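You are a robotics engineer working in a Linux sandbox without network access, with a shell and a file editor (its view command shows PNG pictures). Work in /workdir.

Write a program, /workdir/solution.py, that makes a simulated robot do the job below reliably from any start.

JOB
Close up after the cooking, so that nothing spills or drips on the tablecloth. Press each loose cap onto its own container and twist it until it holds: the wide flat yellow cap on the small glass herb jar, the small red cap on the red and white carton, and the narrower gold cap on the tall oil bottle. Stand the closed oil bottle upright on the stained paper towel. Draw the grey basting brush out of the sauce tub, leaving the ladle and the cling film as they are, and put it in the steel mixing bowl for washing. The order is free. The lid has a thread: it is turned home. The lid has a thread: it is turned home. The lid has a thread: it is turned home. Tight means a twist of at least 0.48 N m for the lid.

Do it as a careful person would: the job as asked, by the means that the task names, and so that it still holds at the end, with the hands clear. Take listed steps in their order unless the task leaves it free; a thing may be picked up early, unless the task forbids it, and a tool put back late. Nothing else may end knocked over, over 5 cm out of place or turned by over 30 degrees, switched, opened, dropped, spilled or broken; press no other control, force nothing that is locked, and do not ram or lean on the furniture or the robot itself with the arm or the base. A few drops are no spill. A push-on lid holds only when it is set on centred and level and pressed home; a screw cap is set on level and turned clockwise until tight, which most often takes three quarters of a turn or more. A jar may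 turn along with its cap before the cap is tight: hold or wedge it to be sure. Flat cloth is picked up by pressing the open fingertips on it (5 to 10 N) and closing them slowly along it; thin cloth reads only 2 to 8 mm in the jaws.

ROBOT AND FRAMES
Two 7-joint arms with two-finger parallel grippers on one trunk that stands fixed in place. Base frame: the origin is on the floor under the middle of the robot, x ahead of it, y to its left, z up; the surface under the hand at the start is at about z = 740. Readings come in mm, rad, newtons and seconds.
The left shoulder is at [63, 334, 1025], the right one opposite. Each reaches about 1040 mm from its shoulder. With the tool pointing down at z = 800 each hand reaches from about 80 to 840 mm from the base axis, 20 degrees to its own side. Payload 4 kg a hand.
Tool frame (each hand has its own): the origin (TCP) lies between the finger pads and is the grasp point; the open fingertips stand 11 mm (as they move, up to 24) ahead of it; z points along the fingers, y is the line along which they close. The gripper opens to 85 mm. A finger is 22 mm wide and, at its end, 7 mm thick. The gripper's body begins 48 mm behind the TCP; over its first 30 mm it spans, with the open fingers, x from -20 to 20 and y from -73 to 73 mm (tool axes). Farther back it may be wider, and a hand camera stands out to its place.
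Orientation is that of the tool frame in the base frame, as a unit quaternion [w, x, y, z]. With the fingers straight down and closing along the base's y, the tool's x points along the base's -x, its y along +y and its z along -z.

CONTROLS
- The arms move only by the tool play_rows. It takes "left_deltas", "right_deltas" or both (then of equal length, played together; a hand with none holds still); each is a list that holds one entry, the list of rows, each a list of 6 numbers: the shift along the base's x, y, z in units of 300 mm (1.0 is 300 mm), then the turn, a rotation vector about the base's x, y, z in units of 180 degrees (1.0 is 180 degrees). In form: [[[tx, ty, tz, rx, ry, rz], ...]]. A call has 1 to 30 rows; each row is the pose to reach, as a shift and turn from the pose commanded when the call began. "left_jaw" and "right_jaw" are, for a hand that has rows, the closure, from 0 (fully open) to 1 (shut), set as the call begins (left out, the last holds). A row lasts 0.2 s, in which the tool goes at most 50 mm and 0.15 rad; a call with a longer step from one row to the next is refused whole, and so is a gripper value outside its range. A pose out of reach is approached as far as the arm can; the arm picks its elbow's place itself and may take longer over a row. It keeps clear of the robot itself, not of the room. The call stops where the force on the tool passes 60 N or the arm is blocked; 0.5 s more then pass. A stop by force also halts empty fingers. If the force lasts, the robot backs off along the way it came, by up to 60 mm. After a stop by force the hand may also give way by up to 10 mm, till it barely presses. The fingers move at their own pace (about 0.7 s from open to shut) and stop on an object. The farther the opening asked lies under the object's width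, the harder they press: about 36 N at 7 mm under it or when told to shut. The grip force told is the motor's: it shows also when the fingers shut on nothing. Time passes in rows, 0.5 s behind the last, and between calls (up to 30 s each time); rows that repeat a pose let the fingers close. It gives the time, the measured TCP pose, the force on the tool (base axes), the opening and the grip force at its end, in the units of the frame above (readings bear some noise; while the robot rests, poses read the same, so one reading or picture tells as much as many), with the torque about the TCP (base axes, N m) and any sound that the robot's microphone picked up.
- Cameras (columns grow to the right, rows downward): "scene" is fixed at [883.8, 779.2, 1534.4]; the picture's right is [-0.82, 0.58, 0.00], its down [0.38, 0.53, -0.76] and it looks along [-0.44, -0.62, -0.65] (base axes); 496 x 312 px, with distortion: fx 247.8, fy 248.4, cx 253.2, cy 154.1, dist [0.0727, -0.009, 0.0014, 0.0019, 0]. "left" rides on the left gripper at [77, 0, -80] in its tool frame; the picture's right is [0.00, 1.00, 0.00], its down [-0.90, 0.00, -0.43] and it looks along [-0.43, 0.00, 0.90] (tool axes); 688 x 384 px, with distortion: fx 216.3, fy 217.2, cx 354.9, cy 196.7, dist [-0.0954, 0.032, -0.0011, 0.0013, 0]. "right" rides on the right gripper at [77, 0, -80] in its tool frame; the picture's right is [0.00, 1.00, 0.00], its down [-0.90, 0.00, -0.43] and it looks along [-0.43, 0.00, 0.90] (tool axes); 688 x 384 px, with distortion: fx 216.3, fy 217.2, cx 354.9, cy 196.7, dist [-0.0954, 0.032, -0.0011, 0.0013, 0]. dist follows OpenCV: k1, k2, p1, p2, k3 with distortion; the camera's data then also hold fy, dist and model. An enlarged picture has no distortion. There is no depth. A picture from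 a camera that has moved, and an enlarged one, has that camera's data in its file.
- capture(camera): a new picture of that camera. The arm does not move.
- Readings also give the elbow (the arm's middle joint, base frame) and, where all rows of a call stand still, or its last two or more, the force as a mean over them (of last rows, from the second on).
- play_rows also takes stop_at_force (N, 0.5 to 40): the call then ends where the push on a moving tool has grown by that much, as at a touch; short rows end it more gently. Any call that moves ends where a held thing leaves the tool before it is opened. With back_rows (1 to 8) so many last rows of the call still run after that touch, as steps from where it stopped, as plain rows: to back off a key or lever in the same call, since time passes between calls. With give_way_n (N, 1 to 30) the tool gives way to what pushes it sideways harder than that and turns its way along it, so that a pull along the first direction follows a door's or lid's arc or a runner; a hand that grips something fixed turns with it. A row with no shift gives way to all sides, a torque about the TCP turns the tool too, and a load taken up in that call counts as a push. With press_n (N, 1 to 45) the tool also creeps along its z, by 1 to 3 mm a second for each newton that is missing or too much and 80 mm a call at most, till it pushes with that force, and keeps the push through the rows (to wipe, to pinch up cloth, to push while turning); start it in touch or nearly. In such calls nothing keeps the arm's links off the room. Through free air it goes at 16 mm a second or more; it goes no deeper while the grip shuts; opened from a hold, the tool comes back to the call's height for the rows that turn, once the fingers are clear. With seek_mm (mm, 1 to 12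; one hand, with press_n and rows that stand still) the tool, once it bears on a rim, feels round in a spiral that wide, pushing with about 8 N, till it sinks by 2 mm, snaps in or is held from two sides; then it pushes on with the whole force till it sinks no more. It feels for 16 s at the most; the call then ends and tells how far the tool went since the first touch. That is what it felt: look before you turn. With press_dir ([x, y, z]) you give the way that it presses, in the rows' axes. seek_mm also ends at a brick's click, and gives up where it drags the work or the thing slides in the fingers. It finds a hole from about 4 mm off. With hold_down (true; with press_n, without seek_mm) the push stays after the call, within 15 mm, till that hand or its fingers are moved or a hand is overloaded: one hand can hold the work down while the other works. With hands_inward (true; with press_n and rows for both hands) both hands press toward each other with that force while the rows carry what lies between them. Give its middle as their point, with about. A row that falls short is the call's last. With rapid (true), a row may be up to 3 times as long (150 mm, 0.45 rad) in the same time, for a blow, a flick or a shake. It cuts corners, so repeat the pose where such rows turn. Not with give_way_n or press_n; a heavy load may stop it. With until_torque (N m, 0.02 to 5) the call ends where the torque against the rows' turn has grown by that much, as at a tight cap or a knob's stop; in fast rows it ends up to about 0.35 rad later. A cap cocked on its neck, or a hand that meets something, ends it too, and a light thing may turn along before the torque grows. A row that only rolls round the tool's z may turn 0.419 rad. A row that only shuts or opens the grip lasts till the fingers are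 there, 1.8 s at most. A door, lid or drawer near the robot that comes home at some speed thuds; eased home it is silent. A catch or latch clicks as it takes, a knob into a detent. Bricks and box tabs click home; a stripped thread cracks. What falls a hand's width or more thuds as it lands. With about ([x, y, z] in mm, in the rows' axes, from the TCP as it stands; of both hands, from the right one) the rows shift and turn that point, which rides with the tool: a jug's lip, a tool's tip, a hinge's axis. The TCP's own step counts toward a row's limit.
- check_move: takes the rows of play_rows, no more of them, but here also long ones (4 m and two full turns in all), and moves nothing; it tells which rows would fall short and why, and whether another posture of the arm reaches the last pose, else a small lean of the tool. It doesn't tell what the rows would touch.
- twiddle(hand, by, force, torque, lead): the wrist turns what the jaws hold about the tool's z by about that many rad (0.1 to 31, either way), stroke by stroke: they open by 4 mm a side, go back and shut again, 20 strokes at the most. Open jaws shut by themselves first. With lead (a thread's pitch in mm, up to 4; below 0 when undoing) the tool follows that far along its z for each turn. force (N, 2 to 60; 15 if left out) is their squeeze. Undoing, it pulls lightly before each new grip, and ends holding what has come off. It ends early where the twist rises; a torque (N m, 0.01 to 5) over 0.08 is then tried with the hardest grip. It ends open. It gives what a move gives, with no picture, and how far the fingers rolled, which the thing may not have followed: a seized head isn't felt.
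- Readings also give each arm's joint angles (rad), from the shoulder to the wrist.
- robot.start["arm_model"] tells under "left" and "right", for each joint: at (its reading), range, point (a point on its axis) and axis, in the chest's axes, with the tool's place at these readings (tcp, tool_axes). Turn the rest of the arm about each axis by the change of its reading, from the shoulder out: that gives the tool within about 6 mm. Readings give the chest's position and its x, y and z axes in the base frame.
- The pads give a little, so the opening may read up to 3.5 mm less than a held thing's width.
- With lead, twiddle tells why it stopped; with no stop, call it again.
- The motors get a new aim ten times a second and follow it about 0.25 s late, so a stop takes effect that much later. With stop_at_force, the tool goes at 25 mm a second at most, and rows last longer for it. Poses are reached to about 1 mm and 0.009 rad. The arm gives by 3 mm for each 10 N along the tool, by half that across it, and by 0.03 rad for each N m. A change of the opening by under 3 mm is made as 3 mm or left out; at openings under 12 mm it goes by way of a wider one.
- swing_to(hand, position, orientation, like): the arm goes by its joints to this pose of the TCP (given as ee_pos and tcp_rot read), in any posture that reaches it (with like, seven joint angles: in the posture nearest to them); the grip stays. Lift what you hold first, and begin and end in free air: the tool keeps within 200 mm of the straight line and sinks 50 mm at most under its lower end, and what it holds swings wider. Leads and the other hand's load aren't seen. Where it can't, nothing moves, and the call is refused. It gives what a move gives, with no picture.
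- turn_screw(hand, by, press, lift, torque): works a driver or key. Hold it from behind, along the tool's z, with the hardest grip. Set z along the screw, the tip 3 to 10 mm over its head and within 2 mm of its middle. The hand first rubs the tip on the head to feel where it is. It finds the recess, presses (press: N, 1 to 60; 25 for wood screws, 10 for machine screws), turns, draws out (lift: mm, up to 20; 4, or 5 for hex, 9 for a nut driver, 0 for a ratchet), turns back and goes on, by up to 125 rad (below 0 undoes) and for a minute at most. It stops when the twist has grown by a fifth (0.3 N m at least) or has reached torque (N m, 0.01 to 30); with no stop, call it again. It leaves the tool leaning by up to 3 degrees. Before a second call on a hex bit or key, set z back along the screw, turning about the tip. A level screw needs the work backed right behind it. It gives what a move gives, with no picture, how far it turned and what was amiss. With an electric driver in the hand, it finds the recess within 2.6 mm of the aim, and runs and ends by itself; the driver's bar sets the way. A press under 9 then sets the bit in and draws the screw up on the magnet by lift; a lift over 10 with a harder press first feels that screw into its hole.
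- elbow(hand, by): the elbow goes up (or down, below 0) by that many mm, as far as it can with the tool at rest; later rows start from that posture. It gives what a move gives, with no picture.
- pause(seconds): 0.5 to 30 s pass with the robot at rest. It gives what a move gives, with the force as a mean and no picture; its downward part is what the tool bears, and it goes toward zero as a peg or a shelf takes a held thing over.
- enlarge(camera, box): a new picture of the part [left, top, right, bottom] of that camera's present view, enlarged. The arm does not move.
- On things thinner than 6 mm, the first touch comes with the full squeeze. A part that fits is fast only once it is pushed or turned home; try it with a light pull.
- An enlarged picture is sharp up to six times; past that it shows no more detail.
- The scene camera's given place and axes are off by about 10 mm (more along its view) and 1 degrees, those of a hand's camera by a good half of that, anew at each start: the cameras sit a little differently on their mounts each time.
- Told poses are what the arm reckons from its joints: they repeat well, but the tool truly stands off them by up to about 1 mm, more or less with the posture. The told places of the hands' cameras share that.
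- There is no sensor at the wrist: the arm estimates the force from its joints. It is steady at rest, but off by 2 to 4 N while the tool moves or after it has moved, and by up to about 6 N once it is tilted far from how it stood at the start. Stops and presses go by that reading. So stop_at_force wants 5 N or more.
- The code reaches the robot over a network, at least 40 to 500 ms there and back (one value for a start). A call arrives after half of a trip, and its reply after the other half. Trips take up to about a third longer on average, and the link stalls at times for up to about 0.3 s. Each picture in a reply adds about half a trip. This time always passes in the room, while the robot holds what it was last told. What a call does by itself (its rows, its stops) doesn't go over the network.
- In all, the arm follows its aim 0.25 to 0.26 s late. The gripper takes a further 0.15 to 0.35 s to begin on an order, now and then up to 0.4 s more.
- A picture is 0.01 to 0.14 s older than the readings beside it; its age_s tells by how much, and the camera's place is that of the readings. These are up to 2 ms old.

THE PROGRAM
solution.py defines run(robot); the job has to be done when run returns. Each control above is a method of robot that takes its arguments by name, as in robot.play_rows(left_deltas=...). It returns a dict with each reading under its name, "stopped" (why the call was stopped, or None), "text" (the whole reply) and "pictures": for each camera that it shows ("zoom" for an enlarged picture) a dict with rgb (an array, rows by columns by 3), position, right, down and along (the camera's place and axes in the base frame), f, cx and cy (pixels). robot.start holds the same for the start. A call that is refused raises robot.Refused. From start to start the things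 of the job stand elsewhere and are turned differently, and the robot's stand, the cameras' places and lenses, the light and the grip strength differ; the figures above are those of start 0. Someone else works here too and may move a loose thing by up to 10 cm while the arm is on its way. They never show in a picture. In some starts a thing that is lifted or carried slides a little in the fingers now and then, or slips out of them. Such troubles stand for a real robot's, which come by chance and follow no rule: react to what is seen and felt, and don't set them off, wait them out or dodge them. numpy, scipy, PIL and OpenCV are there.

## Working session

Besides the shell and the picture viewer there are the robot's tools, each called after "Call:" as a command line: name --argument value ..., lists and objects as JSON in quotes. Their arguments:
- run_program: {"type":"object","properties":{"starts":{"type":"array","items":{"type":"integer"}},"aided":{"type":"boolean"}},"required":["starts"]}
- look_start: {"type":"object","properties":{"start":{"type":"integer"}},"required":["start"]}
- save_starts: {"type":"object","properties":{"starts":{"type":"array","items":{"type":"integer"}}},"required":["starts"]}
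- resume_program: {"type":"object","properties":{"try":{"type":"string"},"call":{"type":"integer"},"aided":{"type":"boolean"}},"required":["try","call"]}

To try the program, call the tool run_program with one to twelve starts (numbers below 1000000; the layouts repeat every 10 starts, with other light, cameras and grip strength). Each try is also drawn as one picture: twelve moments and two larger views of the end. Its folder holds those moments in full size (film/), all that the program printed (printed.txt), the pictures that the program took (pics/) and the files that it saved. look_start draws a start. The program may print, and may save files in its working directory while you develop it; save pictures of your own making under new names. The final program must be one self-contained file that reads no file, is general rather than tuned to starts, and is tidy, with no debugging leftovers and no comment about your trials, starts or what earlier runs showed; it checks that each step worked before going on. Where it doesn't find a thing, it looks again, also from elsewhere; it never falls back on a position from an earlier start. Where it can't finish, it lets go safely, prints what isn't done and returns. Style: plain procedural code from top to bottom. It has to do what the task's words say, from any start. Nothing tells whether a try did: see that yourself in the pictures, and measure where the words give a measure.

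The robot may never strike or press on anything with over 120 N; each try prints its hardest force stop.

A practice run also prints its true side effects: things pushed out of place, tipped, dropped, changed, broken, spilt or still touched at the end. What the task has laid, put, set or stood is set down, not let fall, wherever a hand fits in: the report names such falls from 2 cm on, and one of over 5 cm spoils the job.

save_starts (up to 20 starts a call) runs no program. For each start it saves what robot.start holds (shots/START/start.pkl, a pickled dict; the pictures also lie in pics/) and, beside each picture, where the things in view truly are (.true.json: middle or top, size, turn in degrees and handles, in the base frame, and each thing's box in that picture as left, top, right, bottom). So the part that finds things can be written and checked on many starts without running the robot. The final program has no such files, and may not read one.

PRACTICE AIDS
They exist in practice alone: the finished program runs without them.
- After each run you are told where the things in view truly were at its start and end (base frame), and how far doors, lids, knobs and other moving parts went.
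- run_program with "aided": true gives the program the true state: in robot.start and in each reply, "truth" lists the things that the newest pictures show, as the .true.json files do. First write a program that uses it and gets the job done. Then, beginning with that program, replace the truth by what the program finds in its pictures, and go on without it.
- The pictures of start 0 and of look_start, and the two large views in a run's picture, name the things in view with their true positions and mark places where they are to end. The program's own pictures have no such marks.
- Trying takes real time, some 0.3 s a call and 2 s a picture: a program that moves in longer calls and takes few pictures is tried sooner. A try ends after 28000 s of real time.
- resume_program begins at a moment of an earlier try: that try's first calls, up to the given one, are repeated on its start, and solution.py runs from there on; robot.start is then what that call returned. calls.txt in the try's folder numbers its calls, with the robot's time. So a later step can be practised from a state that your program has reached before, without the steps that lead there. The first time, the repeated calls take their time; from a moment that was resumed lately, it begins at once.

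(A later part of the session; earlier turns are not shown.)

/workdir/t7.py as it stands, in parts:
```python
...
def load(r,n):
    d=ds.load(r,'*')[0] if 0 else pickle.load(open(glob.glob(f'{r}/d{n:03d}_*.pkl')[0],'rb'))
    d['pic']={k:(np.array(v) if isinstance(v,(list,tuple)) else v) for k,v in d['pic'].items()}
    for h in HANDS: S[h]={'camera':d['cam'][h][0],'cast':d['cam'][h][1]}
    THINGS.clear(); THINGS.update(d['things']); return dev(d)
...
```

View /workdir/runs/036_start90/film.png

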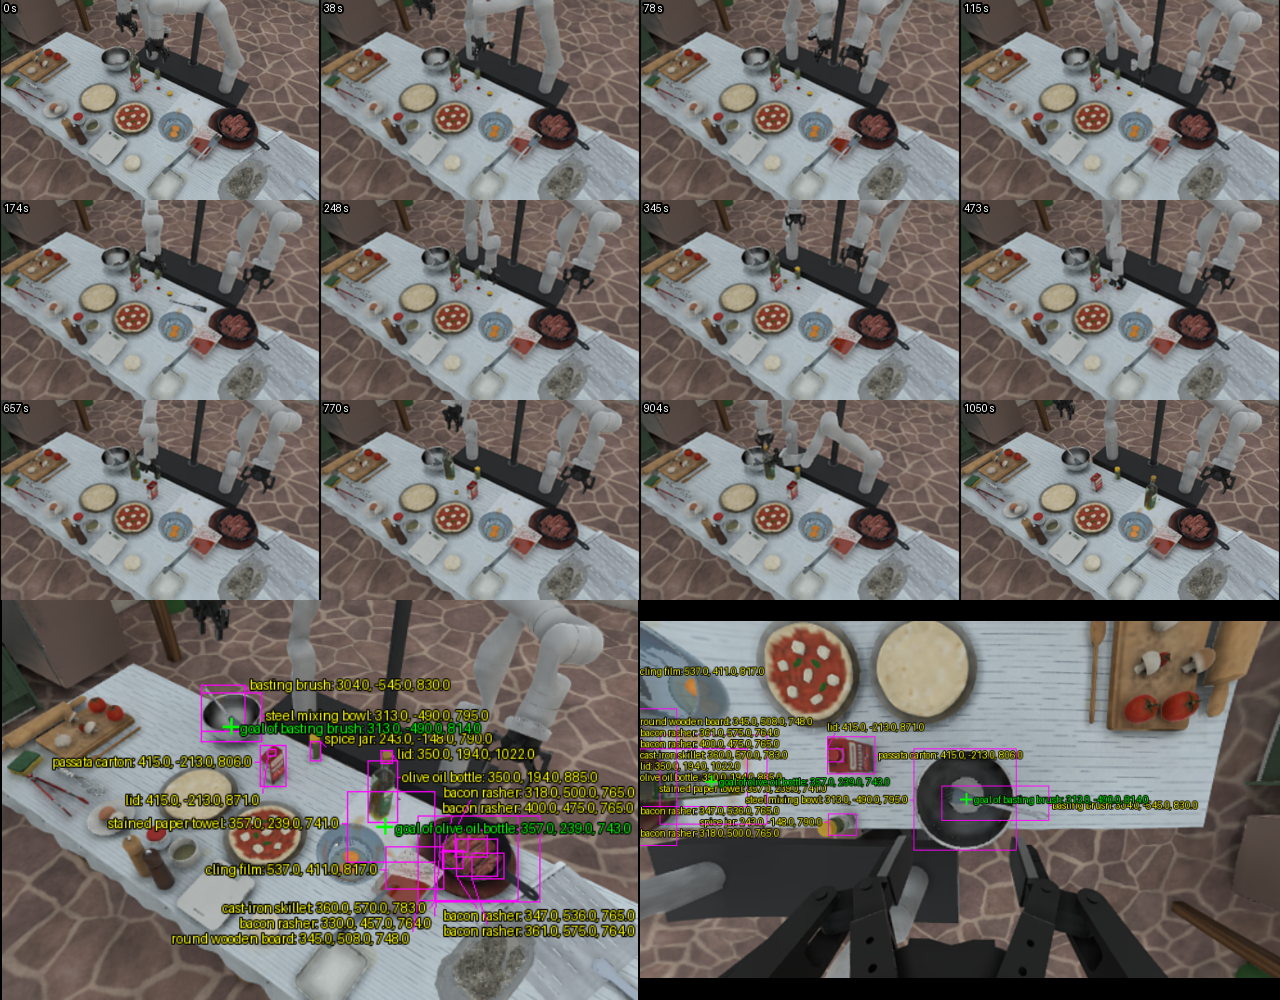

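View /workdir/cross036.png

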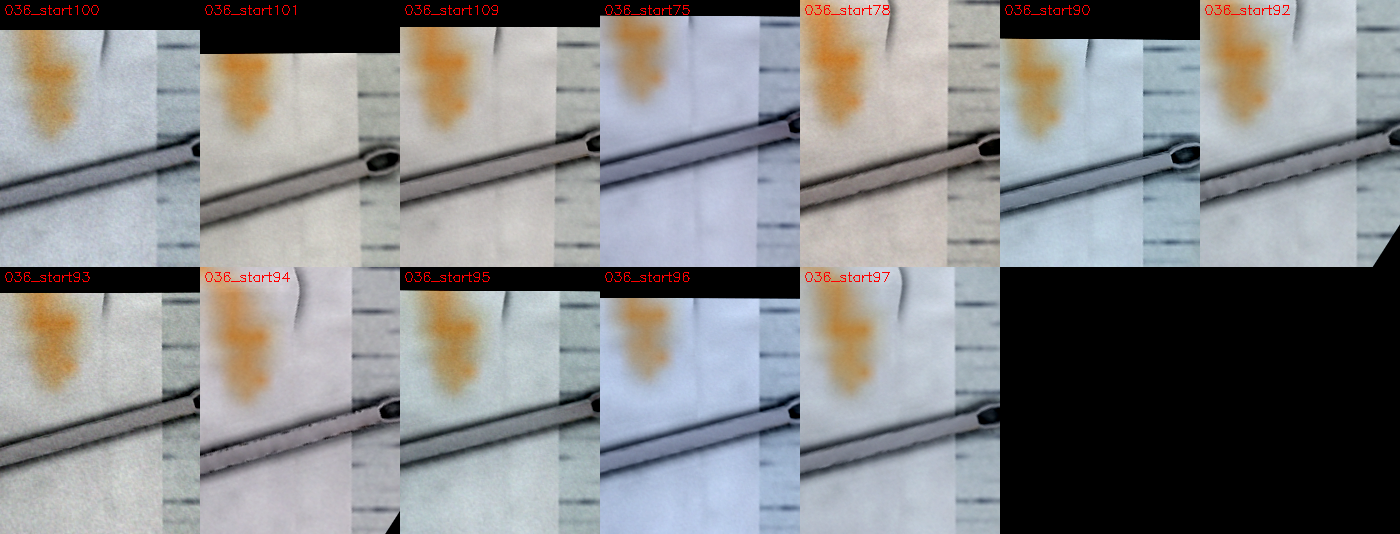

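```bash
cd /workdir; cat > ends036.py <<'EOF'
import glob,json,cv2,numpy as np
E={75:((247,-51),(403,-37),(360,249),(315,-559)),78:((319,-84),(458,-89),(402,288),(385,-477)),90:((243,-148),(415,-213),(350,194),(313,-490)),
92:((316,14),(373,-86),(400,287),(357,-475)),93:((247,-180),(390,-132),(355,187),(348,-651)),94:((444,-62),(307,-64),(403,289),(392,-478)),
95:((248,-51),(406,-37),(356,238),(315,-559)),96:((388,-90),(272,-173),(362,237),(353,-538)),97:((530,-122),(349,-286),(449,242),(428,-612)),
100:((244,-149),(418,-212),(355,235),(313,-490)),101:((368,-205),(519,-217),(444,203),(419,-608)),109:((378,-141),(459,-140),(408,237),(397,-516))}
rows=[]
for s,ps in E.items():
    fs=[f for f in sorted(glob.glob(f'runs/036_start{s}/pics/*.json')) if 'zoom' not in f and 'scene' not in f][-5:]
    row=[]
    for (x,y),z,span,off in zip(ps,(800,830,880,810),(75,85,210,170),(150,120,220,60)):
        best=None
        for f in fs:
            j=json.load(open(f)); P=np.array([x,y,z])-j['position']; c=P@np.array([j['right'],j['down'],j['along']]).T
            if c[2]<50: continue
            a,b=c[:2]/c[2]; r2=a*a+b*b; g=1+j['dist'][0]*r2+j['dist'][1]*r2*r2; u,v=j['cx']+j['f']*a*g,j['cy']+j['f']*b*g
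            if not(25<u<660 and 25<v<270): continue
            k=abs(np.hypot(*P[:2])-off)
            if best is None or k<best[0]: best=(k,f,u,v,span*j['f']/c[2])
        if best is None: row.append(np.zeros((180,180,3),np.uint8)); continue
        _,f,u,v,h=best; M=np.array([[h/90,0,u-h],[0,h/90,v-h]])
        o=cv2.warpAffine(cv2.imread(f[:-5]+'.png'),M,(180,180),flags=cv2.INTER_CUBIC|cv2.WARP_INVERSE_MAP)
        row.append(np.clip(o*1.25,0,255).astype(np.uint8))
    r=np.hstack(row); cv2.putText(r,str(s),(4,18),0,.6,(0,0,255),2); rows.append(r)
cv2.imwrite('o.png',np.vstack([np.hstack(rows[i:i+2]) for i in range(0,12,2)]))
EOF
python3 ends036.py
```

```text
(no output)
```

View /workdir/o.png

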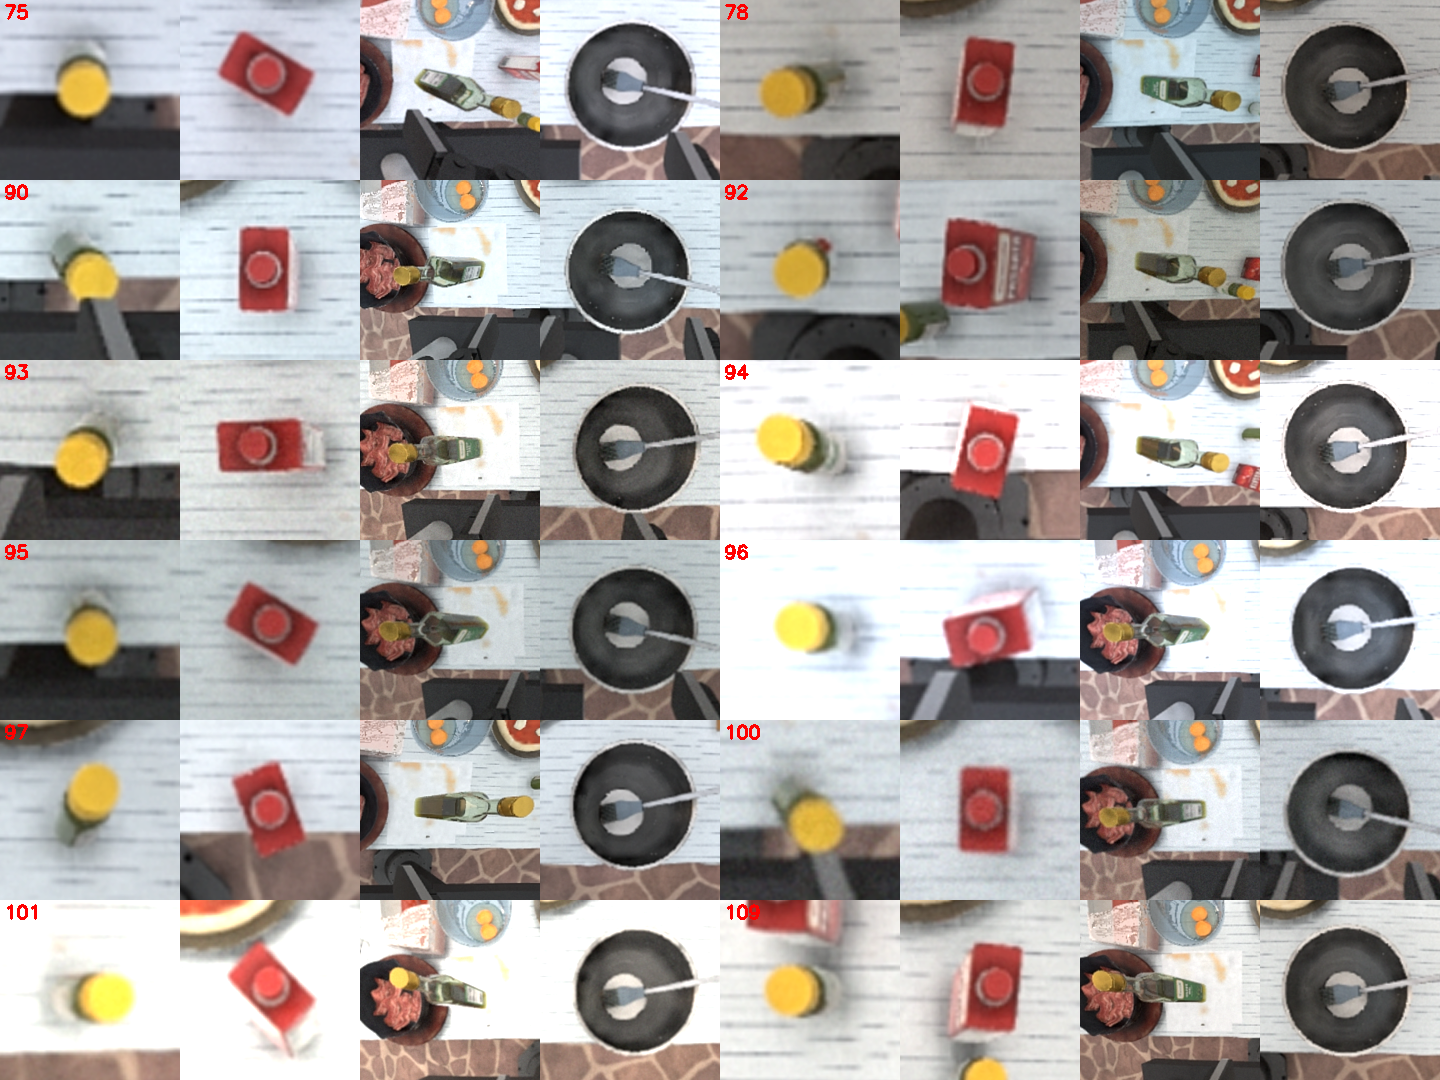

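View /workdir/runs/036_start101/film.png

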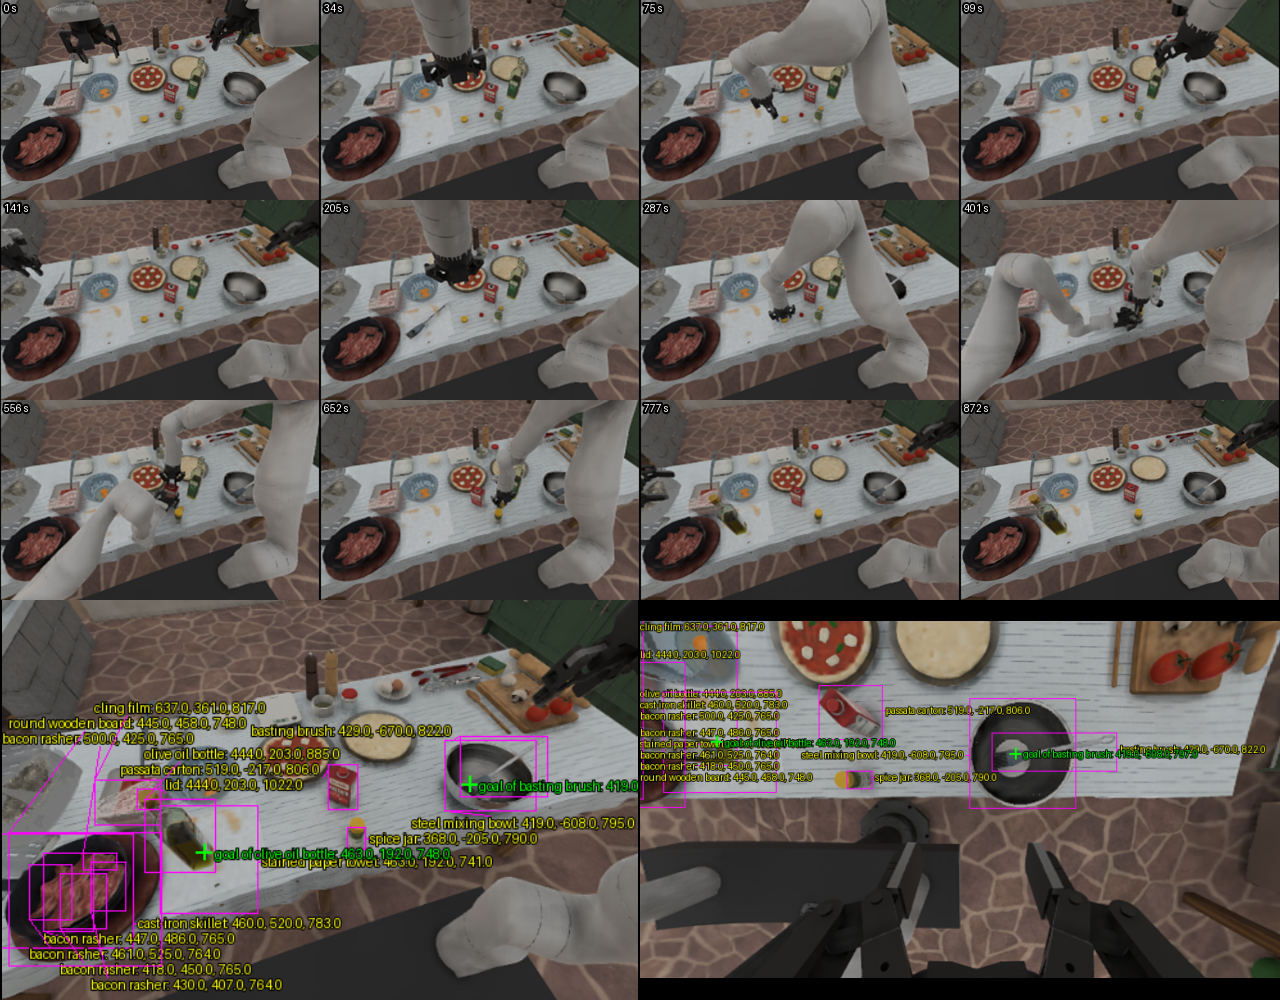

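```bash
cd /workdir; python3 - <<'EOF'
import glob,json,cv2,numpy as np,os
for s in (101,90):
    fs=sorted(glob.glob(f'runs/036_start{s}/pics/*.json'))
    out=[]
    for f in fs:
        j=json.load(open(f)); n=os.path.basename(f)[:-5]
        out.append(f"{n}{tuple(int(v) for v in j['position'])}" if 'zoom' in n else n.split('_')[0]+n.split('_')[1][0].upper())
    print(s,' '.join(out[22:] if s==101 else out[75:]).replace(', ',','))
EOF
```

```text
101 074_zoom(517,-214,1072) 077_zoom(364,-208,1037) 079R 082_zoom(424,-26,956) 084_zoom(427,-250,959) 086_zoom(426,-129,949) 089R 094_zoom(646,354,1108) 096_zoom(674,461,1109) 119_zoom(369,198,1019) 121_zoom(477,227,1018) 139L 141L 144R 146R 149R 152R 154_zoom(393,193,1019) 156_zoom(490,246,1018) 170R 178R 181L 183L 185R 189R 192R 194_zoom(428,-30,957) 205_zoom(505,-31,885) 207_zoom(366,-206,1038) 209_zoom(408,-272,984) 214L 216L 218R 221R 224R 237_zoom(428,-31,956) 249_zoom(506,-31,885) 251_zoom(366,-206,1039) 253_zoom(409,-270,984) 259_zoom(409,-271,944) 307_zoom(367,-207,1039) 318L 321L 324R 328R 331R 333_zoom(427,-129,950) 341_zoom(504,-118,884) 344_zoom(517,-216,1072) 346_zoom(569,-159,1017) 352_zoom(570,-160,973) 392_zoom(518,-216,1071) 400L 403L 406R 409R 412R 414_zoom(517,-217,1071) 431_zoom(517,-137,1072) 433_zoom(429,-251,959) 441_zoom(506,-251,885) 443_zoom(507,-356,1226) 445_zoom(584,-350,1172) 449_zoom(584,-350,1120) 481_zoom(507,-356,1226) 498L 501L 503R 506R 509R 511_zoom(436,214,1227) 513_zoom(443,203,1227) 515_zoom(518,-137,1072) 533_zoom(517,-219,1071) 536L 539L 541R 543R 547R
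90 426L 429L 433R 436R 439R 441_zoom(336,-287,1227) 458_zoom(357,-327,1226) 460_zoom(329,-200,958) 469_zoom(406,-200,885) 475L 478L 481R 485R 488R 490_zoom(453,-188,959) 492_zoom(455,-190,958) 503_zoom(532,-189,885) 507_zoom(356,-326,1226) 514_zoom(284,-293,1174) 520_zoom(285,-293,1134) 563_zoom(354,-325,1226) 580L 583L 585R 588R 591R 593_zoom(412,-75,1071) 608_zoom(414,-215,1070) 611L 614L 616R 618R 621R
```

```bash
cd /workdir; cmp solution.py final_036.py && echo same; python3 -m py_compile solution.py && echo compiles; grep -nE "DBG|note\(|\blog\(\"|save\(|open\(|truth|imwrite|pickle|TODO" solution.py; grep -nE "^(import|from) " solution.py; sed -n 1,14p solution.py
```

```text
same
compiles
8:from itertools import islice
10:import cv2
11:import numpy as np
12:from scipy.optimize import least_squares
13:from scipy.sparse import coo_matrix
14:from scipy.sparse.csgraph import dijkstra
15:from scipy.spatial.transform import Rotation
"""Cap the herb jar, the carton and the oil bottle, stand the bottle on the paper towel and put
the basting brush in the steel bowl.

One hand holds a container from the side while the other sets its cap on and twists it. Things are
found with the hand cameras; every hold and path is checked against a sphere model of both arms.
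Units are mm, rad, N and N m, in the base frame.
"""
from itertools import islice

import cv2
import numpy as np
from scipy.optimize import least_squares
from scipy.sparse import coo_matrix
from scipy.sparse.csgraph import dijkstra
```

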